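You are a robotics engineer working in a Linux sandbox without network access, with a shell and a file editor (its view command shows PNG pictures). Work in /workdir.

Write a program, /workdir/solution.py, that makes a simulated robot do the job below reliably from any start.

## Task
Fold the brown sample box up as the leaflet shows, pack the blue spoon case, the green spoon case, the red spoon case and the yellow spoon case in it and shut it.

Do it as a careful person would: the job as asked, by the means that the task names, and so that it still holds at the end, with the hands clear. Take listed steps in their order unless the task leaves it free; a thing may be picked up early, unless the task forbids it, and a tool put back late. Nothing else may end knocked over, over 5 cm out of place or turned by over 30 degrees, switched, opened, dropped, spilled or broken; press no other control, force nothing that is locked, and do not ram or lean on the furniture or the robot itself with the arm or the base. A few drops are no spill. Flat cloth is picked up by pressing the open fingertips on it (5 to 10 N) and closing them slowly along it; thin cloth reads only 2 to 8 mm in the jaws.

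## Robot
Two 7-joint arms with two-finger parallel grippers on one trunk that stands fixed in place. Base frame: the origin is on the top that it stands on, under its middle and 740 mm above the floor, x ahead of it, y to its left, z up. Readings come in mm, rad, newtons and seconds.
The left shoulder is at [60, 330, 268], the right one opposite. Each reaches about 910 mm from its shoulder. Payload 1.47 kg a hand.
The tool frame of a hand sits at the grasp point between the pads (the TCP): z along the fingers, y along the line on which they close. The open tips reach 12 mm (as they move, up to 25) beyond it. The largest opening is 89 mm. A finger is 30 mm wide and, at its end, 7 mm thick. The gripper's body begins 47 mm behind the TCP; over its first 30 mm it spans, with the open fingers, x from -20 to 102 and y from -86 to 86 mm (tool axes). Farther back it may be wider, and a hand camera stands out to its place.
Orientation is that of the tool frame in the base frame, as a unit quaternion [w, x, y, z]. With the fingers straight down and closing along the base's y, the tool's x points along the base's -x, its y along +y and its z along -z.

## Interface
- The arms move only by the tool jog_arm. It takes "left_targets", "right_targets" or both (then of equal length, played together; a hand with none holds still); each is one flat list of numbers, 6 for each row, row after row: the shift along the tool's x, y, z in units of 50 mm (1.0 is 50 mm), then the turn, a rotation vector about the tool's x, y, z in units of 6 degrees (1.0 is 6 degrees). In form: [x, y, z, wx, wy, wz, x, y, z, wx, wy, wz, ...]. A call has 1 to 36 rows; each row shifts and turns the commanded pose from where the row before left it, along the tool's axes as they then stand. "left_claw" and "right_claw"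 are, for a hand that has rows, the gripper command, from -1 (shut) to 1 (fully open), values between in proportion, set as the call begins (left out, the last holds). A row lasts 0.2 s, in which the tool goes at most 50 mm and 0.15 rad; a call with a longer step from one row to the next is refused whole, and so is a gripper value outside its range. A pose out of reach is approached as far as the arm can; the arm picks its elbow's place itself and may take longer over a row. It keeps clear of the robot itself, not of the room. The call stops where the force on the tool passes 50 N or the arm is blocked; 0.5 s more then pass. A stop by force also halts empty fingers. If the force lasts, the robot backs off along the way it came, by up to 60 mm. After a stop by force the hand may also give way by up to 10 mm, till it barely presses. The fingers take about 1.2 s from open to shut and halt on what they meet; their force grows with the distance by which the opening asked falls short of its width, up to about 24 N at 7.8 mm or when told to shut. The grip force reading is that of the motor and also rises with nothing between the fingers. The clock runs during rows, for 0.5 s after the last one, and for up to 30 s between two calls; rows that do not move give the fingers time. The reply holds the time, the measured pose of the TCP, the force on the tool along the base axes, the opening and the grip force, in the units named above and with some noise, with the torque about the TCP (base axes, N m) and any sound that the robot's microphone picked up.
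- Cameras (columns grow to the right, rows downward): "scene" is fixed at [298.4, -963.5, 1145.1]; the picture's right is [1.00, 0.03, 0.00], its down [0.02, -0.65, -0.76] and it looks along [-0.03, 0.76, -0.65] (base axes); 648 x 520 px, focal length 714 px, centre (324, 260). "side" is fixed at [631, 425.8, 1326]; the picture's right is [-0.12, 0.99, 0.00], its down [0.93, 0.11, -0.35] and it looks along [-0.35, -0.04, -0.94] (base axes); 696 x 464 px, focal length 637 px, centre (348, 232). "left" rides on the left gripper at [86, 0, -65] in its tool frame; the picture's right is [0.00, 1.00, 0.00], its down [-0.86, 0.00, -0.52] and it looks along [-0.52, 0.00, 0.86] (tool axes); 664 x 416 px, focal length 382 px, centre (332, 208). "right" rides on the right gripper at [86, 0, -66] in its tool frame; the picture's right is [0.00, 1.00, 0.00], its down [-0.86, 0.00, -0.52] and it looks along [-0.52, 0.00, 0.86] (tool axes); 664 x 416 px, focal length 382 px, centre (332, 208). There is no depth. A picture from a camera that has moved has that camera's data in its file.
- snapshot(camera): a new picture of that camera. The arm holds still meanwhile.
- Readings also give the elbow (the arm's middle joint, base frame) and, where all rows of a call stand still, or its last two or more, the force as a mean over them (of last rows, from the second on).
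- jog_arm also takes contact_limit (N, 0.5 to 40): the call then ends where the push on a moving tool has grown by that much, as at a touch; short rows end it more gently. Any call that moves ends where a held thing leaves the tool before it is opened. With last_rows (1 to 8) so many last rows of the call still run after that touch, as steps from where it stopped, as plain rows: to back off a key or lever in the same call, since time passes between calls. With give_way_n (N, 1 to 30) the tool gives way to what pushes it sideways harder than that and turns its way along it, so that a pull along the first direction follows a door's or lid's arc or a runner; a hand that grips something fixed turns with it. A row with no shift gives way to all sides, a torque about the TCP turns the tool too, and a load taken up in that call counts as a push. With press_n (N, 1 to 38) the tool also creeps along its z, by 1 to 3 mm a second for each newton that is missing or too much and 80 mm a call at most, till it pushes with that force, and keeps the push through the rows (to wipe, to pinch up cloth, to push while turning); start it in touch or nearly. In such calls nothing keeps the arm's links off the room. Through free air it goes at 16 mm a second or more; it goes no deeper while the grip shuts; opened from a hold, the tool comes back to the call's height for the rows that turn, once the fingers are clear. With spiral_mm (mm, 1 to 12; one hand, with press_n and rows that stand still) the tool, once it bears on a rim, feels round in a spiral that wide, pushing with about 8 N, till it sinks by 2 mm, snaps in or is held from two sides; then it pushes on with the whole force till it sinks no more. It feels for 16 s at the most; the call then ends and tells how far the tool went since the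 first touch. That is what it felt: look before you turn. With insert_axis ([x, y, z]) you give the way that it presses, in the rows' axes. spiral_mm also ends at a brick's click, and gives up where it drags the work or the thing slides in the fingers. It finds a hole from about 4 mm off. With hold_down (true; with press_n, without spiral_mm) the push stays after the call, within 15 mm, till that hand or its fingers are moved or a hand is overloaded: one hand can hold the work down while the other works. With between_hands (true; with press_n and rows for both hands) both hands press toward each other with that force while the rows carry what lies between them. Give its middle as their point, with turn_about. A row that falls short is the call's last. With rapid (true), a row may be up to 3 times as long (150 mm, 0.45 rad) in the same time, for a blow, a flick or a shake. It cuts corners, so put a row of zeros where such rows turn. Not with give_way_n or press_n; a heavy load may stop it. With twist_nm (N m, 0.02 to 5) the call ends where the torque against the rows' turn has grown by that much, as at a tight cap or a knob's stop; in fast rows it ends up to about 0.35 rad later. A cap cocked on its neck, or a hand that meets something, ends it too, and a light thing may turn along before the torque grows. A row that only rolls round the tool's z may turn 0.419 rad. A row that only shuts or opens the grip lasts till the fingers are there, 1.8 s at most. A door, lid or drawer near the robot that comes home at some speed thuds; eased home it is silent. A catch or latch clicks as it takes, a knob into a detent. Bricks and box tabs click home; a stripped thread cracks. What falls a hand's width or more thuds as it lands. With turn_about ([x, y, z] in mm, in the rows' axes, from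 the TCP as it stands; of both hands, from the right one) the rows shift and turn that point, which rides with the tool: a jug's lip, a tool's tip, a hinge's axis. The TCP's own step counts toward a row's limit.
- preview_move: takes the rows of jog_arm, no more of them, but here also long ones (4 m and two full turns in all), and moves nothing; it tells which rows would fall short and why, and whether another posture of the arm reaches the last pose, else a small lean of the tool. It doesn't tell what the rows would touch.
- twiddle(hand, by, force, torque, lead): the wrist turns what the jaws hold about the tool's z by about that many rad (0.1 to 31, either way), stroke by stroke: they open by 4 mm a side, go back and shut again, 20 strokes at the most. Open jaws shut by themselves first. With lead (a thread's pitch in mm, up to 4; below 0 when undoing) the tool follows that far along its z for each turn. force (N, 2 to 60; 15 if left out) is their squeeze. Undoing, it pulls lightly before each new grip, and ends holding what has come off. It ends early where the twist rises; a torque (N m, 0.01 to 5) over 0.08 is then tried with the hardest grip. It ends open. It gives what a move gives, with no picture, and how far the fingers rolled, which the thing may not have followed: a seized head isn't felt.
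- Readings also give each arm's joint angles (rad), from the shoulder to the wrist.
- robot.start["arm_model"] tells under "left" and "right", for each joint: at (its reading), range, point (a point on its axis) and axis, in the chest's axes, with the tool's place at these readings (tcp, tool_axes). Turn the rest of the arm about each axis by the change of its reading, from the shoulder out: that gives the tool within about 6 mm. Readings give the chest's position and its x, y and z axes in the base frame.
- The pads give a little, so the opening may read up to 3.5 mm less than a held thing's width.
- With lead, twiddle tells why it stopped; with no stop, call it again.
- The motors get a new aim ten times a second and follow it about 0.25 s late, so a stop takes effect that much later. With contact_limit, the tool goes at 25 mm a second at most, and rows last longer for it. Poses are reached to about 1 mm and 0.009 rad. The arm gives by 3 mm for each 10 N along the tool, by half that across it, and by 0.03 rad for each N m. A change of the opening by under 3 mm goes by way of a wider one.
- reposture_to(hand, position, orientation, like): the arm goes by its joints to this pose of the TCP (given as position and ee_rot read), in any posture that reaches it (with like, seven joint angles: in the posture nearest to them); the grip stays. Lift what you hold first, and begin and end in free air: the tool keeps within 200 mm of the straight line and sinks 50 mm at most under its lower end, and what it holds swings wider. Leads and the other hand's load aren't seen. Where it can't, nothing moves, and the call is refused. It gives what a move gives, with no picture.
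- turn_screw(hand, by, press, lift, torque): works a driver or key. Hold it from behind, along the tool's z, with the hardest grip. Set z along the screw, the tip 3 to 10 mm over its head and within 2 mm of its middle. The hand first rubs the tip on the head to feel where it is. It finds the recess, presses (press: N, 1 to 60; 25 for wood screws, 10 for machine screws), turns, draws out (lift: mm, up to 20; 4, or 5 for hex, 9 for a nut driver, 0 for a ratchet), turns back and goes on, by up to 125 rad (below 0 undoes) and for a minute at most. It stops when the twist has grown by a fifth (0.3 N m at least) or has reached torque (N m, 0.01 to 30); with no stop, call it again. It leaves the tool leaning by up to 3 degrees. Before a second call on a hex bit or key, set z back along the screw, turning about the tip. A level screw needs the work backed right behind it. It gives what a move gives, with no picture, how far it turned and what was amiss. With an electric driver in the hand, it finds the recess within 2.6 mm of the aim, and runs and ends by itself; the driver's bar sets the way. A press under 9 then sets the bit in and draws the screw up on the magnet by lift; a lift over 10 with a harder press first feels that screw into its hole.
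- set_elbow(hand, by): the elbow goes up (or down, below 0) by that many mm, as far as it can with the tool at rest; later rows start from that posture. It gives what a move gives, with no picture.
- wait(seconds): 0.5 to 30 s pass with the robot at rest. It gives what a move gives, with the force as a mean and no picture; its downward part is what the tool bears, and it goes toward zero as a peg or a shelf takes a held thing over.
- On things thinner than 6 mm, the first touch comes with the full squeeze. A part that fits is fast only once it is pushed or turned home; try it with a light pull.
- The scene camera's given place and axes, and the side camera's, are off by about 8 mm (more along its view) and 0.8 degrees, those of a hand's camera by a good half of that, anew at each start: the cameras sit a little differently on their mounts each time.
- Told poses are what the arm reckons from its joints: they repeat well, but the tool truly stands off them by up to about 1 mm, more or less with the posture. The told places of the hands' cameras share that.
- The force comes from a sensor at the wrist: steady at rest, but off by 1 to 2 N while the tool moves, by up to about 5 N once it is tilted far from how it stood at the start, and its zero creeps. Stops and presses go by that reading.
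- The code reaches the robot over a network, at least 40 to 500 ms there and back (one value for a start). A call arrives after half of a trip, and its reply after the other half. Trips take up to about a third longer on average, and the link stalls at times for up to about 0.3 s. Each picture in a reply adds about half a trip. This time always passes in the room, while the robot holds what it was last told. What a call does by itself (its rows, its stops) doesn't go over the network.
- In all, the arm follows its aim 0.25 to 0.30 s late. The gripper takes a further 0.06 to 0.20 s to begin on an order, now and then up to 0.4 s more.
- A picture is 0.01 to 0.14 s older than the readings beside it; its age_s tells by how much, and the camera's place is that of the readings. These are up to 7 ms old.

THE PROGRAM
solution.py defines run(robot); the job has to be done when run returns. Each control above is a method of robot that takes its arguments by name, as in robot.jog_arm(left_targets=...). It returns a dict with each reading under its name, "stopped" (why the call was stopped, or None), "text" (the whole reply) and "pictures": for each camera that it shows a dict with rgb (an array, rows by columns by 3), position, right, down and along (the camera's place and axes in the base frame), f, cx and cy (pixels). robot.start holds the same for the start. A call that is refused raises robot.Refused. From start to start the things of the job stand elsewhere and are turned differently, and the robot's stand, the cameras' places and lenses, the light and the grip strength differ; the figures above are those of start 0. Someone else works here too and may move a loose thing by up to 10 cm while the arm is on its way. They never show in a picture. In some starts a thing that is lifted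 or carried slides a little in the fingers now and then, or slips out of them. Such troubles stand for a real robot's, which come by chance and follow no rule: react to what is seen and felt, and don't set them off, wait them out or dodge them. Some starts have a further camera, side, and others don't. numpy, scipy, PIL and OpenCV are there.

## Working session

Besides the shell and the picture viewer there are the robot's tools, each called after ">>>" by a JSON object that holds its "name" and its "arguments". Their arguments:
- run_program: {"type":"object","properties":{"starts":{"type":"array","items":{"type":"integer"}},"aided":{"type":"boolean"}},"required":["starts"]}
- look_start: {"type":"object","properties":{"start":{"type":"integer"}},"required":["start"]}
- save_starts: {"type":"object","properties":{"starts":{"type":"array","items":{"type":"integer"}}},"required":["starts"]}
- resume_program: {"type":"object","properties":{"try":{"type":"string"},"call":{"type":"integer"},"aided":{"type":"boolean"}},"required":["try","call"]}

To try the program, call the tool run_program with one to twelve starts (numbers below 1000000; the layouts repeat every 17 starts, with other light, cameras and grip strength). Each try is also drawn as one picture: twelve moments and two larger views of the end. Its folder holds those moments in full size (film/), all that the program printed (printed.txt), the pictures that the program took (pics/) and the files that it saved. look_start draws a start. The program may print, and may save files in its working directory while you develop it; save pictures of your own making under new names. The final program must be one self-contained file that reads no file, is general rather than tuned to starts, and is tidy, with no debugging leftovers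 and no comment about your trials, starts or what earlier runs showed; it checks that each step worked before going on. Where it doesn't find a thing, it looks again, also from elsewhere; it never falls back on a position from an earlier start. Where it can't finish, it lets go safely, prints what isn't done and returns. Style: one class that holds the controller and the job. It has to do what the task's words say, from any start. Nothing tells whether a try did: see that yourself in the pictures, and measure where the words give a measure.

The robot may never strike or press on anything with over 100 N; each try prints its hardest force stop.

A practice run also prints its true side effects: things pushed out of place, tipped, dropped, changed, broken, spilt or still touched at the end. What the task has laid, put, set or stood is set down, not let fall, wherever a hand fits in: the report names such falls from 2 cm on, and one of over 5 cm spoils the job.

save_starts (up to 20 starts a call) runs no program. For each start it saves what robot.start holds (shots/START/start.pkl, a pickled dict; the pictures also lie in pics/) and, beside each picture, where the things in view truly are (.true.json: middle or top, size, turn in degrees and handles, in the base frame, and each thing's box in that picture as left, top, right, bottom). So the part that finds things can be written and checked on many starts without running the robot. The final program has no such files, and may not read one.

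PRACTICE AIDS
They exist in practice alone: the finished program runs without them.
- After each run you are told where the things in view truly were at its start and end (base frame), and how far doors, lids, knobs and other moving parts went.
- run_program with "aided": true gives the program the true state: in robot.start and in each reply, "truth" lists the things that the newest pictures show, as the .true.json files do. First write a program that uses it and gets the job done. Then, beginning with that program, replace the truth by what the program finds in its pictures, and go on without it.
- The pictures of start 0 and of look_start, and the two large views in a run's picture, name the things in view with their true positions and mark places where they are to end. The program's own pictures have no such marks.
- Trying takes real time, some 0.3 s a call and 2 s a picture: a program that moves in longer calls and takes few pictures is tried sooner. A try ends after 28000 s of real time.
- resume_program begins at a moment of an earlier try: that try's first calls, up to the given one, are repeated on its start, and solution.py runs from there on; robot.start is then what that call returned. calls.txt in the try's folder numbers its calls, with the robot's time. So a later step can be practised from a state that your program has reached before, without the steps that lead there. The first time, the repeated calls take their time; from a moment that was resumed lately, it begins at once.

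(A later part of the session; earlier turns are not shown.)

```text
truly, at the start (base frame, mm): brown sample box middle [214.0, -27.0, 2.0], turned 83.0 degrees; blue spoon case middle [286.0, 330.0, 14.0], turned -159.0 degrees; brown sample box inside top [213.0, -26.0, 3.0], turned 83.0 degrees; green spoon case middle [193.0, 300.0, 14.0], turned -164.0 degrees; red spoon case middle [309.0, 260.0, 14.0], turned -166.0 degrees; yellow spoon case middle [216.0, 230.0, 14.0], turned -160.0 degrees; brown sample box right front ear middle [320.0, 76.0, 2.0], turned to -0.0 degrees (shut 90.0, open 0.0); brown sample box inner wall middle [357.0, -44.0, 2.0], turned to 0.0 degrees (shut 90.0, open 0.0); brown sample box wall top middle [331.0, -41.0, 2.0], turned to -0.0 degrees (shut 90.0, open 0.0); brown sample box front wall middle [304.0, -37.0, 2.0], turned to -0.0 degrees (shut 90.0, open 0.0); brown sample box right side middle [228.0, 88.0, 2.0], turned to 0.0 degrees (shut 90.0, open 0.0); brown sample box left front ear middle [292.0, -152.0, 2.0], turned to -0.0 degrees (shut 90.0, open 0.0); steel tray middle [251.0, 280.0, 6.0], turned -162.0 degrees; brown sample box right back ear middle [139.0, 98.0, 2.0], turned to 0.0 degrees (shut 90.0, open 0.0); brown sample box left side middle [201.0, -141.0, 2.0], turned to 0.0 degrees (shut 90.0, open 0.0); brown sample box back wall middle [125.0, -16.0, 2.0], turned to -0.0 degrees (shut 90.0, open 0.0)
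truly, at the end (base frame, mm): brown sample box middle [297.0, -9.0, 2.0], turned -175.0 degrees; blue spoon case middle [258.0, -46.0, 13.0], turned 5.0 degrees; brown sample box inside top [297.0, -10.0, 3.0], turned -175.0 degrees; green spoon case middle [343.0, -38.0, 13.0], turned 7.0 degrees; red spoon case middle [254.0, 11.0, 13.0], turned 5.0 degrees; yellow spoon case middle [337.0, 20.0, 13.0], turned 5.0 degrees; brown sample box lid middle [298.0, -16.0, 47.0], turned to 94.0 degrees (shut 90.0, open 0.0); brown sample box back wall middle [303.0, -76.0, 25.0], turned to 87.4 degrees (shut 90.0, open 0.0); brown sample box wall top middle [291.0, 55.0, 49.0], turned to 86.9 degrees (shut 90.0, open 0.0); brown sample box right back ear middle [238.0, -78.0, 25.0], turned to 89.5 degrees (shut 90.0, open 0.0); brown sample box left back ear middle [368.0, -66.0, 25.0], turned to 89.5 degrees (shut 90.0, open 0.0); brown sample box right lid wing middle [211.0, -21.0, 29.0], turned to 91.7 degrees (shut 90.0, open 0.0); brown sample box left lid wing middle [384.0, -5.0, 29.0], turned to 90.0 degrees (shut 90.0, open 0.0); brown sample box right side middle [206.0, -17.0, 25.0], turned to 89.4 degrees (shut 90.0, open 0.0); brown sample box left side middle [388.0, 0.0, 25.0], turned to 89.4 degrees (shut 90.0, open 0.0); brown sample box front wall middle [291.0, 58.0, 25.0], turned to 89.4 degrees (shut 90.0, open 0.0)
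truly, parts that move: brown sample box right front ear turns from 90 (shut) to 0 (open) degrees: -0 at the start, -70.3 to 148.1 on the way, 89.6 at the end; brown sample box inner wall turns from 90 (shut) to 0 (open) degrees: 0 at the start, -7.1 to 108.2 on the way, 92.2 at the end; brown sample box wall top turns from 90 (shut) to 0 (open) degrees: -0 at the start, -0 to 98.6 on the way, 86.9 at the end; brown sample box front wall turns from 90 (shut) to 0 (open) degrees: -0 at the start, -0.1 to 90.7 on the way, 89.4 at the end; brown sample box right side turns from 90 (shut) to 0 (open) degrees: 0 at the start, 0 to 159.5 on the way, 89.4 at the end; brown sample box left front ear turns from 90 (shut) to 0 (open) degrees: -0 at the start, -55.2 to 154.3 on the way, 89.6 at the end; brown sample box right back ear turns from 90 (shut) to 0 (open) degrees: 0 at the start, -70.3 to 153.8 on the way, 89.5 at the end; brown sample box left side turns from 90 (shut) to 0 (open) degrees: 0 at the start, 0 to 155.2 on the way, 89.4 at the end
The box is folded, packed and shut.

start 42: the program ran to its end; ended at 1418 s after 789 calls; force stops 0; side effects: none; picture: runs/072_start42/film.png
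truly, at the start (base frame, mm): brown sample box middle [64.0, -163.0, 2.0], turned -86.0 degrees; blue spoon case middle [104.0, -537.0, 14.0], turned 0.0 degrees; brown sample box inside top [66.0, -163.0, 3.0], turned -86.0 degrees; green spoon case middle [201.0, -542.0, 14.0], turned -5.0 degrees; red spoon case middle [108.0, -463.0, 14.0], turned -7.0 degrees; yellow spoon case middle [206.0, -469.0, 14.0], turned -1.0 degrees; box leaflet middle [492.0, -116.0, 133.0], turned -74.0 degrees; brown sample box lid flap middle [319.0, -145.0, 2.0], turned to 0.0 degrees (shut 90.0, open 0.0); brown sample box left lid wing middle [234.0, -46.0, 2.0], turned to 0.0 degrees (shut 90.0, open 0.0); brown sample box lid middle [239.0, -150.0, 2.0], turned to -0.0 degrees (shut 90.0, open 0.0); brown sample box right lid wing middle [249.0, -254.0, 2.0], turned to 0.0 degrees (shut 90.0, open 0.0); blue t-shirt middle [281.0, -750.0, 22.0], its own corners (two of the hem, then the upper outer ends) [[441.0, -860.0, 40.0], [171.0, -851.0, 34.0], [124.0, -728.0, 20.0], [419.0, -704.0, 36.0]], the middle of its top edge [247.0, -626.0, 44.0], 23% lying open; brown sample box left back ear middle [145.0, -42.0, 2.0], turned to 0.0 degrees (shut 90.0, open 0.0); brown sample box back wall middle [154.0, -157.0, 2.0], turned to -0.0 degrees (shut 90.0, open 0.0); laundry basket middle [285.0, -750.0, 25.0], turned -90.0 degrees; steel tray middle [155.0, -503.0, 6.0], turned -3.0 degrees
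truly, at the end (base frame, mm): brown sample box middle [281.0, 205.0, 2.0], turned -56.0 degrees; blue spoon case middle [280.0, 259.0, 13.0], turned -54.0 degrees; brown sample box inside top [282.0, 206.0, 3.0], turned -56.0 degrees; green spoon case middle [238.0, 226.0, 13.0], turned 124.0 degrees; red spoon case middle [330.0, 191.0, 13.0], turned 125.0 degrees; yellow spoon case middle [284.0, 158.0, 13.0], turned 124.0 degrees; brown sample box wall top middle [228.0, 169.0, 49.0], turned to 86.8 degrees (shut 90.0, open 0.0); brown sample box lid middle [287.0, 209.0, 48.0], turned to 92.9 degrees (shut 90.0, open 0.0); brown sample box back wall middle [337.0, 243.0, 25.0], turned to 87.3 degrees (shut 90.0, open 0.0); brown sample box lid flap middle [235.0, 174.0, 29.0], turned to 86.6 degrees (shut 90.0, open 0.0); brown sample box front wall middle [225.0, 167.0, 25.0], turned to 89.4 degrees (shut 90.0, open 0.0); brown sample box inner wall middle [231.0, 171.0, 26.0], turned to 92.3 degrees (shut 90.0, open 0.0); brown sample box right back ear middle [370.0, 187.0, 25.0], turned to 89.4 degrees (shut 90.0, open 0.0); brown sample box left back ear middle [296.0, 295.0, 25.0], turned to 89.4 degrees (shut 90.0, open 0.0); brown sample box right front ear middle [263.0, 118.0, 25.0], turned to 89.6 degrees (shut 90.0, open 0.0); brown sample box right lid wing middle [333.0, 135.0, 31.0], turned to 89.6 degrees (shut 90.0, open 0.0)
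truly, parts that move: brown sample box lid flap turns from 90 (shut) to 0 (open) degrees: 0 at the start, 0 to 140.3 on the way, 86.6 at the end; brown sample box left lid wing turns from 90 (shut) to 0 (open) degrees: 0 at the start, 0 to 165.4 on the way, 91.2 at the end; brown sample box lid turns from 90 (shut) to 0 (open) degrees: -0 at the start, -0.1 to 93 on the way, 92.9 at the end; brown sample box right lid wing turns from 90 (shut) to 0 (open) degrees: 0 at the start, 0 to 161.8 on the way, 89.6 at the end; brown sample box left back ear turns from 90 (shut) to 0 (open) degrees: 0 at the start, -54.5 to 154.5 on the way, 89.4 at the end; brown sample box back wall turns from 90 (shut) to 0 (open) degrees: -0 at the start, -0.3 to 90.6 on the way, 87.3 at the end; brown sample box left side turns from 90 (shut) to 0 (open) degrees: 0 at the start, 0 to 154.9 on the way, 89.2 at the end; brown sample box right back ear turns from 90 (shut) to 0 (open) degrees: 0 at the start, -38 to 155.4 on the way, 89.4 at the end
Trying the front wall again: the front wall is 33 mm thick.
Trying the green again: the green case has moved.
The box is folded, packed and shut.

start 43: the program ran to its end; ended at 1085 s after 640 calls; force stops 0; side effects: none; picture: runs/072_start43/film.png
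truly, at the start (base frame, mm): brown sample box middle [32.0, -169.0, 2.0], turned -89.0 degrees; blue spoon case middle [265.0, -446.0, 14.0], turned 177.0 degrees; brown sample box inside top [33.0, -169.0, 3.0], turned -89.0 degrees; green spoon case middle [167.0, -437.0, 14.0], turned 172.0 degrees; red spoon case middle [257.0, -520.0, 14.0], turned 170.0 degrees; yellow spoon case middle [160.0, -510.0, 14.0], turned 176.0 degrees; box leaflet middle [502.0, -120.0, 133.0], turned -89.0 degrees; brown sample box lid flap middle [288.0, -164.0, 2.0], turned to 0.0 degrees (shut 90.0, open 0.0); brown sample box left lid wing middle [208.0, -61.0, 2.0], turned to 0.0 degrees (shut 90.0, open 0.0); blue t-shirt middle [281.0, -750.0, 22.0], its own corners (two of the hem, then the upper outer ends) [[441.0, -860.0, 40.0], [171.0, -851.0, 34.0], [124.0, -728.0, 20.0], [419.0, -704.0, 36.0]], the middle of its top edge [247.0, -626.0, 44.0], 23% lying open; laundry basket middle [285.0, -750.0, 25.0], turned -90.0 degrees; brown sample box lid middle [207.0, -166.0, 2.0], turned to -0.0 degrees (shut 90.0, open 0.0); brown sample box left back ear middle [119.0, -52.0, 2.0], turned to 0.0 degrees (shut 90.0, open 0.0); brown sample box right lid wing middle [212.0, -270.0, 2.0], turned to 0.0 degrees (shut 90.0, open 0.0); steel tray middle [212.0, -478.0, 6.0], turned 174.0 degrees; brown sample box back wall middle [122.0, -167.0, 2.0], turned to -0.0 degrees (shut 90.0, open 0.0)
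truly, at the end (base frame, mm): brown sample box middle [281.0, 8.0, 2.0], turned -178.0 degrees; blue spoon case middle [242.0, -29.0, 13.0], turned -179.0 degrees; brown sample box inside top [281.0, 6.0, 3.0], turned -178.0 degrees; green spoon case middle [230.0, 30.0, 13.0], turned -178.0 degrees; red spoon case middle [326.0, -18.0, 13.0], turned 2.0 degrees; yellow spoon case middle [324.0, 33.0, 13.0], turned 1.0 degrees; brown sample box wall top middle [279.0, 71.0, 49.0], turned to 85.9 degrees (shut 90.0, open 0.0); brown sample box front wall middle [279.0, 75.0, 25.0], turned to 89.4 degrees (shut 90.0, open 0.0); brown sample box inner wall middle [280.0, 68.0, 26.0], turned to 93.2 degrees (shut 90.0, open 0.0); brown sample box lid flap middle [280.0, 63.0, 28.0], turned to 86.4 degrees (shut 90.0, open 0.0); brown sample box right front ear middle [217.0, 69.0, 25.0], turned to 89.6 degrees (shut 90.0, open 0.0); brown sample box lid middle [282.0, 1.0, 48.0], turned to 93.2 degrees (shut 90.0, open 0.0); brown sample box left lid wing middle [368.0, 6.0, 30.0], turned to 91.2 degrees (shut 90.0, open 0.0); brown sample box right lid wing middle [195.0, 1.0, 30.0], turned to 90.2 degrees (shut 90.0, open 0.0); brown sample box left side middle [373.0, 11.0, 25.0], turned to 89.3 degrees (shut 90.0, open 0.0); brown sample box right side middle [190.0, 5.0, 25.0], turned to 89.3 degrees (shut 90.0, open 0.0)
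truly, parts that move: brown sample box lid flap turns from 90 (shut) to 0 (open) degrees: 0 at the start, 0 to 140.3 on the way, 86.4 at the end; brown sample box left lid wing turns from 90 (shut) to 0 (open) degrees: 0 at the start, 0 to 165.4 on the way, 91.2 at the end; brown sample box lid turns from 90 (shut) to 0 (open) degrees: -0 at the start, -0.1 to 93.2 on the way, 93.2 at the end; brown sample box left back ear turns from 90 (shut) to 0 (open) degrees: 0 at the start, -44.9 to 154.2 on the way, 89.5 at the end; brown sample box right lid wing turns from 90 (shut) to 0 (open) degrees: 0 at the start, 0 to 163 on the way, 90.2 at the end; brown sample box back wall turns from 90 (shut) to 0 (open) degrees: -0 at the start, -0.3 to 90.6 on the way, 87.3 at the end; brown sample box left side turns from 90 (shut) to 0 (open) degrees: 0 at the start, 0 to 152.1 on the way, 89.3 at the end; brown sample box right back ear turns from 90 (shut) to 0 (open) degrees: 0 at the start, -40.5 to 153.7 on the way, 89.5 at the end
The box is folded, packed and shut.

start 44: the program ran to its end; ended at 1162 s after 600 calls; force stops 0; side effects: none; picture: runs/072_start44/film.png
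truly, at the start (base frame, mm): brown sample box middle [240.0, 2.0, 2.0], turned 112.0 degrees; blue spoon case middle [291.0, 291.0, 14.0], turned 94.0 degrees; brown sample box inside top [239.0, 2.0, 3.0], turned 112.0 degrees; green spoon case middle [289.0, 389.0, 14.0], turned 89.0 degrees; red spoon case middle [217.0, 289.0, 14.0], turned 87.0 degrees; yellow spoon case middle [215.0, 387.0, 14.0], turned 93.0 degrees; brown sample box inner wall middle [374.0, 55.0, 2.0], turned to -0.0 degrees (shut 90.0, open 0.0); brown sample box wall top middle [349.0, 46.0, 2.0], turned to -0.0 degrees (shut 90.0, open 0.0); brown sample box front wall middle [324.0, 36.0, 2.0], turned to -0.0 degrees (shut 90.0, open 0.0); blue t-shirt middle [19.0, 601.0, 22.0], its own corners (two of the hem, then the upper outer ends) [[-140.0, 710.0, 40.0], [129.0, 701.0, 34.0], [176.0, 578.0, 20.0], [-119.0, 555.0, 36.0]], the middle of its top edge [54.0, 476.0, 44.0], 23% lying open; brown sample box left front ear middle [369.0, -70.0, 2.0], turned to -0.0 degrees (shut 90.0, open 0.0); laundry basket middle [15.0, 600.0, 25.0], turned 90.0 degrees; brown sample box right front ear middle [284.0, 143.0, 2.0], turned to -0.0 degrees (shut 90.0, open 0.0); brown sample box left side middle [283.0, -105.0, 2.0], turned to 0.0 degrees (shut 90.0, open 0.0); brown sample box right side middle [198.0, 109.0, 2.0], turned to 0.0 degrees (shut 90.0, open 0.0); brown sample box back wall middle [157.0, -31.0, 2.0], turned to -0.0 degrees (shut 90.0, open 0.0)
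truly, at the end (base frame, mm): brown sample box middle [307.0, -78.0, 2.0], turned -178.0 degrees; blue spoon case middle [343.0, -111.0, 13.0], turned 2.0 degrees; brown sample box inside top [307.0, -80.0, 3.0], turned -178.0 degrees; green spoon case middle [267.0, -108.0, 13.0], turned -179.0 degrees; red spoon case middle [266.0, -55.0, 13.0], turned -179.0 degrees; yellow spoon case middle [347.0, -53.0, 13.0], turned -179.0 degrees; brown sample box lid middle [307.0, -85.0, 48.0], turned to 93.4 degrees (shut 90.0, open 0.0); brown sample box back wall middle [309.0, -146.0, 25.0], turned to 87.4 degrees (shut 90.0, open 0.0); brown sample box right back ear middle [243.0, -143.0, 25.0], turned to 89.4 degrees (shut 90.0, open 0.0); brown sample box left back ear middle [374.0, -140.0, 25.0], turned to 89.4 degrees (shut 90.0, open 0.0); brown sample box right lid wing middle [220.0, -85.0, 30.0], turned to 89.4 degrees (shut 90.0, open 0.0); brown sample box left lid wing middle [394.0, -80.0, 30.0], turned to 90.3 degrees (shut 90.0, open 0.0); brown sample box wall top middle [305.0, -15.0, 49.0], turned to 88.0 degrees (shut 90.0, open 0.0); brown sample box right side middle [215.0, -81.0, 25.0], turned to 89.3 degrees (shut 90.0, open 0.0); brown sample box left side middle [399.0, -75.0, 25.0], turned to 89.3 degrees (shut 90.0, open 0.0); brown sample box lid flap middle [305.0, -23.0, 28.0], turned to 86.3 degrees (shut 90.0, open 0.0)
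truly, parts that move: brown sample box inner wall turns from 90 (shut) to 0 (open) degrees: -0 at the start, -6.9 to 108.7 on the way, 91.2 at the end; brown sample box wall top turns from 90 (shut) to 0 (open) degrees: -0 at the start, -0 to 97.7 on the way, 88 at the end; brown sample box front wall turns from 90 (shut) to 0 (open) degrees: -0 at the start, -0 to 90.1 on the way, 89.4 at the end; brown sample box left front ear turns from 90 (shut) to 0 (open) degrees: -0 at the start, -65.7 to 151.1 on the way, 89.6 at the end; brown sample box right front ear turns from 90 (shut) to 0 (open) degrees: -0 at the start, -60 to 150.3 on the way, 89.6 at the end; brown sample box left side turns from 90 (shut) to 0 (open) degrees: 0 at the start, 0 to 158.1 on the way, 89.3 at the end; brown sample box right side turns from 90 (shut) to 0 (open) degrees: 0 at the start, 0 to 156.5 on the way, 89.3 at the end; brown sample box back wall turns from 90 (shut) to 0 (open) degrees: -0 at the start, -0.4 to 90.6 on the way, 87.4 at the end
Trying the blue again: stopped in row 6 (left hand): the force on the tool changed by as much as was asked; the commanded pose now lies on the row's line, as far along as the tool got.
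The box is folded, packed and shut.

start 45: the program ran to its end; ended at 997 s after 611 calls; force stops 0; side effects: none; picture: runs/072_start45/film.png
truly, at the start (base frame, mm): brown sample box middle [247.0, 84.0, 2.0], turned 94.0 degrees; blue spoon case middle [215.0, 316.0, 14.0], turned 5.0 degrees; brown sample box inside top [246.0, 84.0, 3.0], turned 94.0 degrees; green spoon case middle [313.0, 320.0, 14.0], turned 0.0 degrees; red spoon case middle [212.0, 390.0, 14.0], turned -2.0 degrees; yellow spoon case middle [310.0, 393.0, 14.0], turned 4.0 degrees; brown sample box inner wall middle [391.0, 95.0, 2.0], turned to -0.0 degrees (shut 90.0, open 0.0); brown sample box wall top middle [364.0, 93.0, 2.0], turned to -0.0 degrees (shut 90.0, open 0.0); brown sample box left front ear middle [348.0, -24.0, 2.0], turned to -0.0 degrees (shut 90.0, open 0.0); blue t-shirt middle [19.0, 601.0, 22.0], its own corners (two of the hem, then the upper outer ends) [[-140.0, 710.0, 40.0], [129.0, 701.0, 34.0], [176.0, 578.0, 20.0], [-119.0, 555.0, 36.0]], the middle of its top edge [54.0, 476.0, 44.0], 23% lying open; brown sample box front wall middle [337.0, 91.0, 2.0], turned to -0.0 degrees (shut 90.0, open 0.0); laundry basket middle [15.0, 600.0, 25.0], turned 90.0 degrees; brown sample box right front ear middle [331.0, 206.0, 2.0], turned to -0.0 degrees (shut 90.0, open 0.0); brown sample box left side middle [256.0, -31.0, 2.0], turned to 0.0 degrees (shut 90.0, open 0.0); brown sample box right side middle [239.0, 199.0, 2.0], turned to 0.0 degrees (shut 90.0, open 0.0); brown sample box left back ear middle [167.0, -38.0, 2.0], turned to 0.0 degrees (shut 90.0, open 0.0)
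truly, at the end (base frame, mm): brown sample box middle [303.0, -338.0, 2.0], turned -15.0 degrees; blue spoon case middle [273.0, -294.0, 13.0], turned -14.0 degrees; brown sample box inside top [303.0, -337.0, 3.0], turned -15.0 degrees; green spoon case middle [352.0, -316.0, 13.0], turned -15.0 degrees; red spoon case middle [258.0, -352.0, 13.0], turned -15.0 degrees; yellow spoon case middle [338.0, -373.0, 13.0], turned -15.0 degrees; brown sample box wall top middle [286.0, -400.0, 49.0], turned to 86.8 degrees (shut 90.0, open 0.0); brown sample box lid middle [304.0, -331.0, 47.0], turned to 93.7 degrees (shut 90.0, open 0.0); brown sample box back wall middle [320.0, -273.0, 25.0], turned to 87.4 degrees (shut 90.0, open 0.0); brown sample box front wall middle [286.0, -403.0, 25.0], turned to 89.4 degrees (shut 90.0, open 0.0); brown sample box lid flap middle [289.0, -392.0, 27.0], turned to 85.9 degrees (shut 90.0, open 0.0); brown sample box inner wall middle [287.0, -396.0, 26.0], turned to 92.3 degrees (shut 90.0, open 0.0); brown sample box right back ear middle [382.0, -293.0, 25.0], turned to 89.5 degrees (shut 90.0, open 0.0); brown sample box left back ear middle [256.0, -260.0, 25.0], turned to 89.5 degrees (shut 90.0, open 0.0); brown sample box left front ear middle [226.0, -384.0, 25.0], turned to 89.6 degrees (shut 90.0, open 0.0); brown sample box right front ear middle [347.0, -415.0, 25.0], turned to 89.6 degrees (shut 90.0, open 0.0)
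truly, parts that move: brown sample box inner wall turns from 90 (shut) to 0 (open) degrees: -0 at the start, -2.3 to 108.7 on the way, 92.3 at the end; brown sample box wall top turns from 90 (shut) to 0 (open) degrees: -0 at the start, -0 to 97.7 on the way, 86.8 at the end; brown sample box left front ear turns from 90 (shut) to 0 (open) degrees: -0 at the start, -63.8 to 150.7 on the way, 89.6 at the end; brown sample box front wall turns from 90 (shut) to 0 (open) degrees: -0 at the start, -0.3 to 90.7 on the way, 89.4 at the end; brown sample box right front ear turns from 90 (shut) to 0 (open) degrees: -0 at the start, -32.4 to 148.4 on the way, 89.6 at the end; brown sample box left side turns from 90 (shut) to 0 (open) degrees: 0 at the start, 0 to 157.6 on the way, 89.4 at the end; brown sample box right side turns from 90 (shut) to 0 (open) degrees: 0 at the start, 0 to 148.6 on the way, 89.1 at the end; brown sample box left back ear turns from 90 (shut) to 0 (open) degrees: 0 at the start, -63.8 to 154.2 on the way, 89.5 at the end
Trying the front wall again: the inner wall did not stand up between the fingers.
The box is folded, packed and shut.

start 46: the program ran to its end; ended at 1241 s after 719 calls; force stops 0; side effects: none; picture: runs/072_start46/film.png
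truly, at the start (base frame, mm): brown sample box middle [161.0, 144.0, 2.0], turned -99.0 degrees; blue spoon case middle [214.0, -73.0, 14.0], turned -96.0 degrees; brown sample box inside top [163.0, 143.0, 3.0], turned -99.0 degrees; green spoon case middle [198.0, -170.0, 14.0], turned -101.0 degrees; red spoon case middle [287.0, -85.0, 14.0], turned -103.0 degrees; yellow spoon case middle [271.0, -181.0, 14.0], turned -97.0 degrees; box leaflet middle [559.0, 183.0, 133.0], turned -82.0 degrees; brown sample box lid flap middle [413.0, 102.0, 2.0], turned to 0.0 degrees (shut 90.0, open 0.0); brown sample box left lid wing middle [354.0, 218.0, 2.0], turned to 0.0 degrees (shut 90.0, open 0.0); brown sample box lid middle [334.0, 115.0, 2.0], turned to -0.0 degrees (shut 90.0, open 0.0); brown sample box left back ear middle [268.0, 242.0, 2.0], turned to 0.0 degrees (shut 90.0, open 0.0); brown sample box back wall middle [250.0, 129.0, 2.0], turned to -0.0 degrees (shut 90.0, open 0.0); brown sample box right lid wing middle [319.0, 11.0, 2.0], turned to 0.0 degrees (shut 90.0, open 0.0); brown sample box right back ear middle [230.0, 16.0, 2.0], turned to 0.0 degrees (shut 90.0, open 0.0); brown sample box left side middle [180.0, 257.0, 2.0], turned to 0.0 degrees (shut 90.0, open 0.0); steel tray middle [243.0, -127.0, 6.0], turned -99.0 degrees
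truly, at the end (base frame, mm): brown sample box middle [308.0, 106.0, 2.0], turned -2.0 degrees; blue spoon case middle [265.0, 140.0, 13.0], turned -2.0 degrees; brown sample box inside top [308.0, 108.0, 3.0], turned -2.0 degrees; green spoon case middle [349.0, 140.0, 13.0], turned -2.0 degrees; red spoon case middle [263.0, 86.0, 13.0], turned -2.0 degrees; yellow spoon case middle [348.0, 82.0, 13.0], turned 177.0 degrees; brown sample box lid middle [308.0, 113.0, 47.0], turned to 94.2 degrees (shut 90.0, open 0.0); brown sample box back wall middle [310.0, 173.0, 25.0], turned to 87.4 degrees (shut 90.0, open 0.0); brown sample box right back ear middle [375.0, 167.0, 25.0], turned to 89.5 degrees (shut 90.0, open 0.0); brown sample box left back ear middle [245.0, 171.0, 25.0], turned to 89.5 degrees (shut 90.0, open 0.0); brown sample box right lid wing middle [395.0, 108.0, 29.0], turned to 88.2 degrees (shut 90.0, open 0.0); brown sample box left lid wing middle [221.0, 114.0, 29.0], turned to 89.3 degrees (shut 90.0, open 0.0); brown sample box wall top middle [305.0, 42.0, 49.0], turned to 86.1 degrees (shut 90.0, open 0.0); brown sample box right side middle [399.0, 103.0, 25.0], turned to 89.5 degrees (shut 90.0, open 0.0); brown sample box left side middle [216.0, 109.0, 25.0], turned to 89.5 degrees (shut 90.0, open 0.0); brown sample box lid flap middle [306.0, 51.0, 26.0], turned to 85.5 degrees (shut 90.0, open 0.0)
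truly, parts that move: brown sample box lid flap turns from 90 (shut) to 0 (open) degrees: 0 at the start, 0 to 141.2 on the way, 85.5 at the end; brown sample box left lid wing turns from 90 (shut) to 0 (open) degrees: 0 at the start, 0 to 166.6 on the way, 89.3 at the end; brown sample box lid turns from 90 (shut) to 0 (open) degrees: -0 at the start, -0.7 to 94.2 on the way, 94.2 at the end; brown sample box left back ear turns from 90 (shut) to 0 (open) degrees: 0 at the start, -36.6 to 153.3 on the way, 89.5 at the end; brown sample box back wall turns from 90 (shut) to 0 (open) degrees: -0 at the start, -0.4 to 90.6 on the way, 87.4 at the end; brown sample box right lid wing turns from 90 (shut) to 0 (open) degrees: 0 at the start, 0 to 159.6 on the way, 88.2 at the end; brown sample box right back ear turns from 90 (shut) to 0 (open) degrees: 0 at the start, -57.7 to 155.2 on the way, 89.5 at the end; brown sample box left side turns from 90 (shut) to 0 (open) degrees: 0 at the start, 0 to 149.7 on the way, 89.5 at the end
Trying the left side again: there is no place for the box where the left side can be reached.
Trying the green again: the green case is not in the fingers.
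The box is folded, packed and shut.

start 47: the program ran to its end; ended at 1357 s after 750 calls; force stops 0; side effects: none; picture: runs/072_start47/film.png
truly, at the start (base frame, mm): brown sample box middle [200.0, 125.0, 2.0], turned 108.0 degrees; blue spoon case middle [218.0, 490.0, 14.0], turned -87.0 degrees; brown sample box inside top [198.0, 124.0, 3.0], turned 108.0 degrees; green spoon case middle [217.0, 392.0, 14.0], turned -92.0 degrees; red spoon case middle [292.0, 490.0, 14.0], turned -94.0 degrees; yellow spoon case middle [291.0, 392.0, 14.0], turned -88.0 degrees; brown sample box left front ear middle [323.0, 44.0, 2.0], turned to -0.0 degrees (shut 90.0, open 0.0); brown sample box inner wall middle [336.0, 169.0, 2.0], turned to -0.0 degrees (shut 90.0, open 0.0); brown sample box wall top middle [311.0, 161.0, 2.0], turned to -0.0 degrees (shut 90.0, open 0.0); brown sample box front wall middle [285.0, 153.0, 2.0], turned to -0.0 degrees (shut 90.0, open 0.0); blue t-shirt middle [-31.0, 651.0, 22.0], its own corners (two of the hem, then the upper outer ends) [[-190.0, 760.0, 40.0], [79.0, 751.0, 34.0], [126.0, 628.0, 20.0], [-169.0, 605.0, 36.0]], the middle of its top edge [4.0, 526.0, 44.0], 23% lying open; brown sample box left side middle [235.0, 15.0, 2.0], turned to 0.0 degrees (shut 90.0, open 0.0); laundry basket middle [-35.0, 650.0, 25.0], turned 90.0 degrees; brown sample box right front ear middle [252.0, 263.0, 2.0], turned to -0.0 degrees (shut 90.0, open 0.0); brown sample box left back ear middle [149.0, -12.0, 2.0], turned to 0.0 degrees (shut 90.0, open 0.0); brown sample box right side middle [164.0, 234.0, 2.0], turned to 0.0 degrees (shut 90.0, open 0.0)
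truly, at the end (base frame, mm): brown sample box middle [271.0, -345.0, 2.0], turned -14.0 degrees; blue spoon case middle [324.0, -321.0, 13.0], turned -14.0 degrees; brown sample box inside top [272.0, -343.0, 3.0], turned -14.0 degrees; green spoon case middle [305.0, -375.0, 13.0], turned -13.0 degrees; red spoon case middle [237.0, -302.0, 13.0], turned -15.0 degrees; yellow spoon case middle [224.0, -355.0, 13.0], turned -14.0 degrees; brown sample box wall top middle [256.0, -407.0, 49.0], turned to 85.1 degrees (shut 90.0, open 0.0); brown sample box lid middle [273.0, -338.0, 49.0], turned to 92.6 degrees (shut 90.0, open 0.0); brown sample box back wall middle [288.0, -279.0, 25.0], turned to 87.3 degrees (shut 90.0, open 0.0); brown sample box lid flap middle [258.0, -399.0, 29.0], turned to 86.9 degrees (shut 90.0, open 0.0); brown sample box front wall middle [255.0, -410.0, 25.0], turned to 89.4 degrees (shut 90.0, open 0.0); brown sample box inner wall middle [257.0, -403.0, 26.0], turned to 94.0 degrees (shut 90.0, open 0.0); brown sample box left back ear middle [223.0, -268.0, 25.0], turned to 89.5 degrees (shut 90.0, open 0.0); brown sample box right back ear middle [350.0, -299.0, 25.0], turned to 89.4 degrees (shut 90.0, open 0.0); brown sample box right front ear middle [317.0, -422.0, 25.0], turned to 89.6 degrees (shut 90.0, open 0.0); brown sample box left front ear middle [195.0, -392.0, 25.0], turned to 89.6 degrees (shut 90.0, open 0.0)
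truly, parts that move: brown sample box left front ear turns from 90 (shut) to 0 (open) degrees: -0 at the start, -45.9 to 150 on the way, 89.6 at the end; brown sample box inner wall turns from 90 (shut) to 0 (open) degrees: -0 at the start, -3.1 to 109.4 on the way, 94 at the end; brown sample box wall top turns from 90 (shut) to 0 (open) degrees: -0 at the start, -0 to 96.6 on the way, 85.1 at the end; brown sample box front wall turns from 90 (shut) to 0 (open) degrees: -0 at the start, -0.3 to 90.6 on the way, 89.4 at the end; brown sample box left side turns from 90 (shut) to 0 (open) degrees: 0 at the start, 0 to 152.4 on the way, 89 at the end; brown sample box right front ear turns from 90 (shut) to 0 (open) degrees: -0 at the start, -74.9 to 149.3 on the way, 89.6 at the end; brown sample box left back ear turns from 90 (shut) to 0 (open) degrees: 0 at the start, -45.8 to 155.9 on the way, 89.5 at the end; brown sample box right side turns from 90 (shut) to 0 (open) degrees: 0 at the start, 0 to 160.4 on the way, 89.2 at the end
Trying the front wall again: the left hand stayed 29 mm short of its aim.
Trying the front wall again: the left hand finds nothing to press on.
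The box is folded, packed and shut.

start 48: the program ran to its end; ended at 1117 s after 644 calls; force stops 0; side effects: none; picture: runs/072_start48/film.png
truly, at the start (base frame, mm): brown sample box middle [269.0, 265.0, 2.0], turned 113.0 degrees; blue spoon case middle [151.0, 518.0, 14.0], turned 91.0 degrees; brown sample box inside top [268.0, 265.0, 3.0], turned 113.0 degrees; green spoon case middle [154.0, 616.0, 14.0], turned 86.0 degrees; red spoon case middle [77.0, 520.0, 14.0], turned 84.0 degrees; yellow spoon case middle [80.0, 618.0, 14.0], turned 90.0 degrees; brown sample box left front ear middle [399.0, 196.0, 2.0], turned to -0.0 degrees (shut 90.0, open 0.0); blue t-shirt middle [19.0, 851.0, 22.0], its own corners (two of the hem, then the upper outer ends) [[-140.0, 960.0, 40.0], [130.0, 951.0, 34.0], [176.0, 828.0, 20.0], [-119.0, 805.0, 36.0]], the middle of its top edge [54.0, 726.0, 44.0], 23% lying open; laundry basket middle [15.0, 850.0, 25.0], turned 90.0 degrees; brown sample box left side middle [314.0, 159.0, 2.0], turned to 0.0 degrees (shut 90.0, open 0.0); steel tray middle [115.0, 568.0, 6.0], turned 88.0 degrees; brown sample box left back ear middle [232.0, 124.0, 2.0], turned to 0.0 degrees (shut 90.0, open 0.0); brown sample box front wall middle [352.0, 301.0, 2.0], turned to -0.0 degrees (shut 90.0, open 0.0); brown sample box wall top middle [377.0, 311.0, 2.0], turned to -0.0 degrees (shut 90.0, open 0.0); brown sample box inner wall middle [401.0, 322.0, 2.0], turned to -0.0 degrees (shut 90.0, open 0.0); brown sample box left lid wing middle [147.0, 99.0, 2.0], turned to 0.0 degrees (shut 90.0, open 0.0)
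truly, at the end (base frame, mm): brown sample box middle [319.0, -320.0, 2.0], turned -5.0 degrees; blue spoon case middle [282.0, -283.0, 13.0], turned -4.0 degrees; brown sample box inside top [319.0, -318.0, 3.0], turned -5.0 degrees; green spoon case middle [366.0, -289.0, 13.0], turned -5.0 degrees; red spoon case middle [280.0, -340.0, 13.0], turned -4.0 degrees; yellow spoon case middle [359.0, -348.0, 13.0], turned -5.0 degrees; brown sample box wall top middle [314.0, -383.0, 49.0], turned to 87.5 degrees (shut 90.0, open 0.0); brown sample box lid middle [320.0, -313.0, 48.0], turned to 92.7 degrees (shut 90.0, open 0.0); brown sample box back wall middle [325.0, -253.0, 25.0], turned to 87.3 degrees (shut 90.0, open 0.0); brown sample box lid flap middle [314.0, -375.0, 29.0], turned to 86.9 degrees (shut 90.0, open 0.0); brown sample box front wall middle [313.0, -387.0, 25.0], turned to 89.4 degrees (shut 90.0, open 0.0); brown sample box inner wall middle [314.0, -380.0, 26.0], turned to 91.6 degrees (shut 90.0, open 0.0); brown sample box left back ear middle [260.0, -251.0, 25.0], turned to 89.4 degrees (shut 90.0, open 0.0); brown sample box right back ear middle [390.0, -263.0, 25.0], turned to 89.4 degrees (shut 90.0, open 0.0); brown sample box left front ear middle [251.0, -378.0, 25.0], turned to 89.6 degrees (shut 90.0, open 0.0); brown sample box right front ear middle [376.0, -389.0, 25.0], turned to 89.6 degrees (shut 90.0, open 0.0)
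truly, parts that move: brown sample box left front ear turns from 90 (shut) to 0 (open) degrees: -0 at the start, -30.1 to 149.9 on the way, 89.6 at the end; brown sample box left side turns from 90 (shut) to 0 (open) degrees: 0 at the start, 0 to 148 on the way, 89.2 at the end; brown sample box left back ear turns from 90 (shut) to 0 (open) degrees: 0 at the start, -30.1 to 155.8 on the way, 89.4 at the end; brown sample box front wall turns from 90 (shut) to 0 (open) degrees: -0 at the start, -0 to 90.6 on the way, 89.4 at the end; brown sample box wall top turns from 90 (shut) to 0 (open) degrees: -0 at the start, -0 to 98.5 on the way, 87.5 at the end; brown sample box inner wall turns from 90 (shut) to 0 (open) degrees: -0 at the start, -3.6 to 108.6 on the way, 91.6 at the end; brown sample box left lid wing turns from 90 (shut) to 0 (open) degrees: 0 at the start, 0 to 162.5 on the way, 90.3 at the end; brown sample box back wall turns from 90 (shut) to 0 (open) degrees: -0 at the start, -0.5 to 90.6 on the way, 87.3 at the end
Trying the left side again: there is no place for the box where the left side can be reached.
The box is folded, packed and shut.

start 49: the program ran to its end; ended at 1042 s after 653 calls; force stops 0; side effects: none; picture: runs/072_start49/film.png
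truly, at the start (base frame, mm): brown sample box middle [169.0, 147.0, 2.0], turned -96.0 degrees; blue spoon case middle [141.0, -143.0, 14.0], turned -16.0 degrees; brown sample box inside top [171.0, 146.0, 3.0], turned -96.0 degrees; green spoon case middle [234.0, -175.0, 14.0], turned -21.0 degrees; red spoon case middle [165.0, -73.0, 14.0], turned -23.0 degrees; yellow spoon case middle [258.0, -105.0, 14.0], turned -17.0 degrees; box leaflet middle [548.0, 224.0, 133.0], turned -88.0 degrees; brown sample box left lid wing middle [357.0, 233.0, 2.0], turned to 0.0 degrees (shut 90.0, open 0.0); brown sample box lid flap middle [424.0, 121.0, 2.0], turned to 0.0 degrees (shut 90.0, open 0.0); brown sample box lid middle [344.0, 129.0, 2.0], turned to -0.0 degrees (shut 90.0, open 0.0); brown sample box left back ear middle [270.0, 252.0, 2.0], turned to 0.0 degrees (shut 90.0, open 0.0); brown sample box back wall middle [259.0, 138.0, 2.0], turned to -0.0 degrees (shut 90.0, open 0.0); brown sample box right lid wing middle [336.0, 25.0, 2.0], turned to 0.0 degrees (shut 90.0, open 0.0); brown sample box right back ear middle [247.0, 23.0, 2.0], turned to 0.0 degrees (shut 90.0, open 0.0); brown sample box left side middle [181.0, 261.0, 2.0], turned to 0.0 degrees (shut 90.0, open 0.0); blue t-shirt middle [331.0, -400.0, 22.0], its own corners (two of the hem, then the upper outer ends) [[491.0, -510.0, 40.0], [221.0, -501.0, 34.0], [174.0, -378.0, 20.0], [469.0, -354.0, 36.0]], the middle of its top edge [296.0, -276.0, 44.0], 23% lying open
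truly, at the end (base frame, mm): brown sample box middle [294.0, 389.0, 2.0], turned -14.0 degrees; blue spoon case middle [141.0, -143.0, 14.0], turned -16.0 degrees; brown sample box inside top [294.0, 391.0, 3.0], turned -14.0 degrees; green spoon case middle [234.0, -175.0, 14.0], turned -21.0 degrees; red spoon case middle [165.0, -73.0, 14.0], turned -23.0 degrees; yellow spoon case middle [258.0, -105.0, 14.0], turned -17.0 degrees; brown sample box inner wall middle [267.0, 285.0, 38.0], turned to 80.1 degrees (shut 90.0, open 0.0); brown sample box left back ear middle [242.0, 473.0, 30.0], turned to 79.7 degrees (shut 90.0, open 0.0); brown sample box right front ear middle [343.0, 306.0, 31.0], turned to 79.3 degrees (shut 90.0, open 0.0); brown sample box left side middle [200.0, 413.0, 25.0], turned to 77.8 degrees (shut 90.0, open 0.0); brown sample box wall top middle [265.0, 278.0, 16.0], turned to 20.9 degrees (shut 90.0, open 0.0); brown sample box left front ear middle [210.0, 340.0, 31.0], turned to 78.9 degrees (shut 90.0, open 0.0); brown sample box front wall middle [272.0, 303.0, 8.0], turned to 14.7 degrees (shut 90.0, open 0.0); brown sample box right back ear middle [379.0, 436.0, 30.0], turned to 83.8 degrees (shut 90.0, open 0.0); brown sample box back wall middle [316.0, 477.0, 2.0], turned to -0.0 degrees (shut 90.0, open 0.0); brown sample box right side middle [387.0, 365.0, 25.0], turned to 77.6 degrees (shut 90.0, open 0.0)
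truly, parts that move: brown sample box left lid wing turns from 90 (shut) to 0 (open) degrees: 0 at the start, 0 to 166.6 on the way, 89.6 at the end; brown sample box lid flap turns from 90 (shut) to 0 (open) degrees: 0 at the start, 0 to 0.2 on the way, 0.2 at the end; brown sample box lid turns from 90 (shut) to 0 (open) degrees: -0 at the start, -0.2 to 0.1 on the way, 0 at the end; brown sample box left back ear turns from 90 (shut) to 0 (open) degrees: 0 at the start, -48.4 to 155.6 on the way, 79.7 at the end; brown sample box back wall turns from 90 (shut) to 0 (open) degrees: -0 at the start, -0.7 to 0.4 on the way, -0 at the end; brown sample box right lid wing turns from 90 (shut) to 0 (open) degrees: 0 at the start, 0 to 0.4 on the way, 0.2 at the end; brown sample box right back ear turns from 90 (shut) to 0 (open) degrees: 0 at the start, -69 to 153.3 on the way, 83.8 at the end; brown sample box left side turns from 90 (shut) to 0 (open) degrees: 0 at the start, 0 to 153.1 on the way, 77.8 at the end
Trying the right front ear again: stopped in row 19 (left hand): the force on the tool changed by as much as was asked; the commanded pose now lies on the row's line, as far along as the tool got.
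Trying the front wall again: the right hand stayed 18 mm short of its aim.
Trying the front wall again: the front wall is 30 mm thick.
Trying the front wall again: the front wall is 3 mm thick.
Trying the front wall again: the inner wall did not stand up between the fingers.
Trying the front wall again: the inner wall did not stand up between the fingers.
Trying the front wall again: the inner wall did not stand up between the fingers.
Trying the front wall again: the inner wall did not stand up between the fingers.
Trying the front wall again: the inner wall did not stand up between the fingers.
Not done: front wall, right wing, flap, blue, green, red, yellow, back wall, lid (the inner wall did not stand up between the fingers).

start 50: the program ran to its end; ended at 1265 s after 586 calls; force stops 0; side effects: none; picture: runs/072_start50/film.png
truly, at the start (base frame, mm): brown sample box middle [265.0, 105.0, 2.0], turned 112.0 degrees; blue spoon case middle [252.0, 485.0, 14.0], turned -82.0 degrees; brown sample box inside top [263.0, 105.0, 3.0], turned 112.0 degrees; green spoon case middle [260.0, 387.0, 14.0], turned -87.0 degrees; red spoon case middle [326.0, 491.0, 14.0], turned -89.0 degrees; yellow spoon case middle [334.0, 393.0, 14.0], turned -83.0 degrees; blue t-shirt middle [19.0, 701.0, 22.0], its own corners (two of the hem, then the upper outer ends) [[-140.0, 810.0, 40.0], [129.0, 801.0, 34.0], [176.0, 678.0, 20.0], [-119.0, 655.0, 36.0]], the middle of its top edge [54.0, 576.0, 44.0], 23% lying open; laundry basket middle [15.0, 700.0, 25.0], turned 90.0 degrees; brown sample box left front ear middle [394.0, 33.0, 2.0], turned to -0.0 degrees (shut 90.0, open 0.0); brown sample box left side middle [308.0, -2.0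, 2.0], turned to 0.0 degrees (shut 90.0, open 0.0); brown sample box front wall middle [349.0, 139.0, 2.0], turned to -0.0 degrees (shut 90.0, open 0.0); brown sample box wall top middle [374.0, 149.0, 2.0], turned to -0.0 degrees (shut 90.0, open 0.0); brown sample box inner wall middle [398.0, 159.0, 2.0], turned to -0.0 degrees (shut 90.0, open 0.0); brown sample box left back ear middle [225.0, -35.0, 2.0], turned to 0.0 degrees (shut 90.0, open 0.0); brown sample box back wall middle [181.0, 71.0, 2.0], turned to -0.0 degrees (shut 90.0, open 0.0); brown sample box right front ear middle [308.0, 246.0, 2.0], turned to -0.0 degrees (shut 90.0, open 0.0)
truly, at the end (base frame, mm): brown sample box middle [313.0, -46.0, 2.0], turned -175.0 degrees; blue spoon case middle [357.0, -76.0, 13.0], turned 5.0 degrees; brown sample box inside top [313.0, -48.0, 3.0], turned -175.0 degrees; green spoon case middle [272.0, -82.0, 13.0], turned -175.0 degrees; red spoon case middle [352.0, -18.0, 13.0], turned 5.0 degrees; yellow spoon case middle [270.0, -26.0, 13.0], turned 5.0 degrees; brown sample box lid middle [314.0, -53.0, 47.0], turned to 93.6 degrees (shut 90.0, open 0.0); brown sample box back wall middle [318.0, -113.0, 25.0], turned to 87.4 degrees (shut 90.0, open 0.0); brown sample box wall top middle [308.0, 17.0, 49.0], turned to 87.9 degrees (shut 90.0, open 0.0); brown sample box left back ear middle [383.0, -104.0, 25.0], turned to 89.4 degrees (shut 90.0, open 0.0); brown sample box right back ear middle [253.0, -115.0, 25.0], turned to 89.4 degrees (shut 90.0, open 0.0); brown sample box right lid wing middle [227.0, -58.0, 30.0], turned to 92.6 degrees (shut 90.0, open 0.0); brown sample box left lid wing middle [399.0, -43.0, 30.0], turned to 92.3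 degrees (shut 90.0, open 0.0); brown sample box left side middle [404.0, -38.0, 25.0], turned to 89.4 degrees (shut 90.0, open 0.0); brown sample box right side middle [221.0, -53.0, 25.0], turned to 89.4 degrees (shut 90.0, open 0.0); brown sample box front wall middle [307.0, 21.0, 25.0], turned to 89.4 degrees (shut 90.0, open 0.0)
truly, parts that move: brown sample box left front ear turns from 90 (shut) to 0 (open) degrees: -0 at the start, -33.3 to 152.2 on the way, 89.6 at the end; brown sample box left side turns from 90 (shut) to 0 (open) degrees: 0 at the start, 0 to 148.9 on the way, 89.4 at the end; brown sample box front wall turns from 90 (shut) to 0 (open) degrees: -0 at the start, -0.1 to 90.6 on the way, 89.4 at the end; brown sample box wall top turns from 90 (shut) to 0 (open) degrees: -0 at the start, -0 to 98.6 on the way, 87.9 at the end; brown sample box inner wall turns from 90 (shut) to 0 (open) degrees: -0 at the start, -4.1 to 108.3 on the way, 91.2 at the end; brown sample box left back ear turns from 90 (shut) to 0 (open) degrees: 0 at the start, -33.3 to 154.3 on the way, 89.4 at the end; brown sample box back wall turns from 90 (shut) to 0 (open) degrees: -0 at the start, -0.3 to 90.6 on the way, 87.4 at the end; brown sample box right front ear turns from 90 (shut) to 0 (open) degrees: -0 at the start, -54 to 150.5 on the way, 89.6 at the end
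The box is folded, packed and shut.
```

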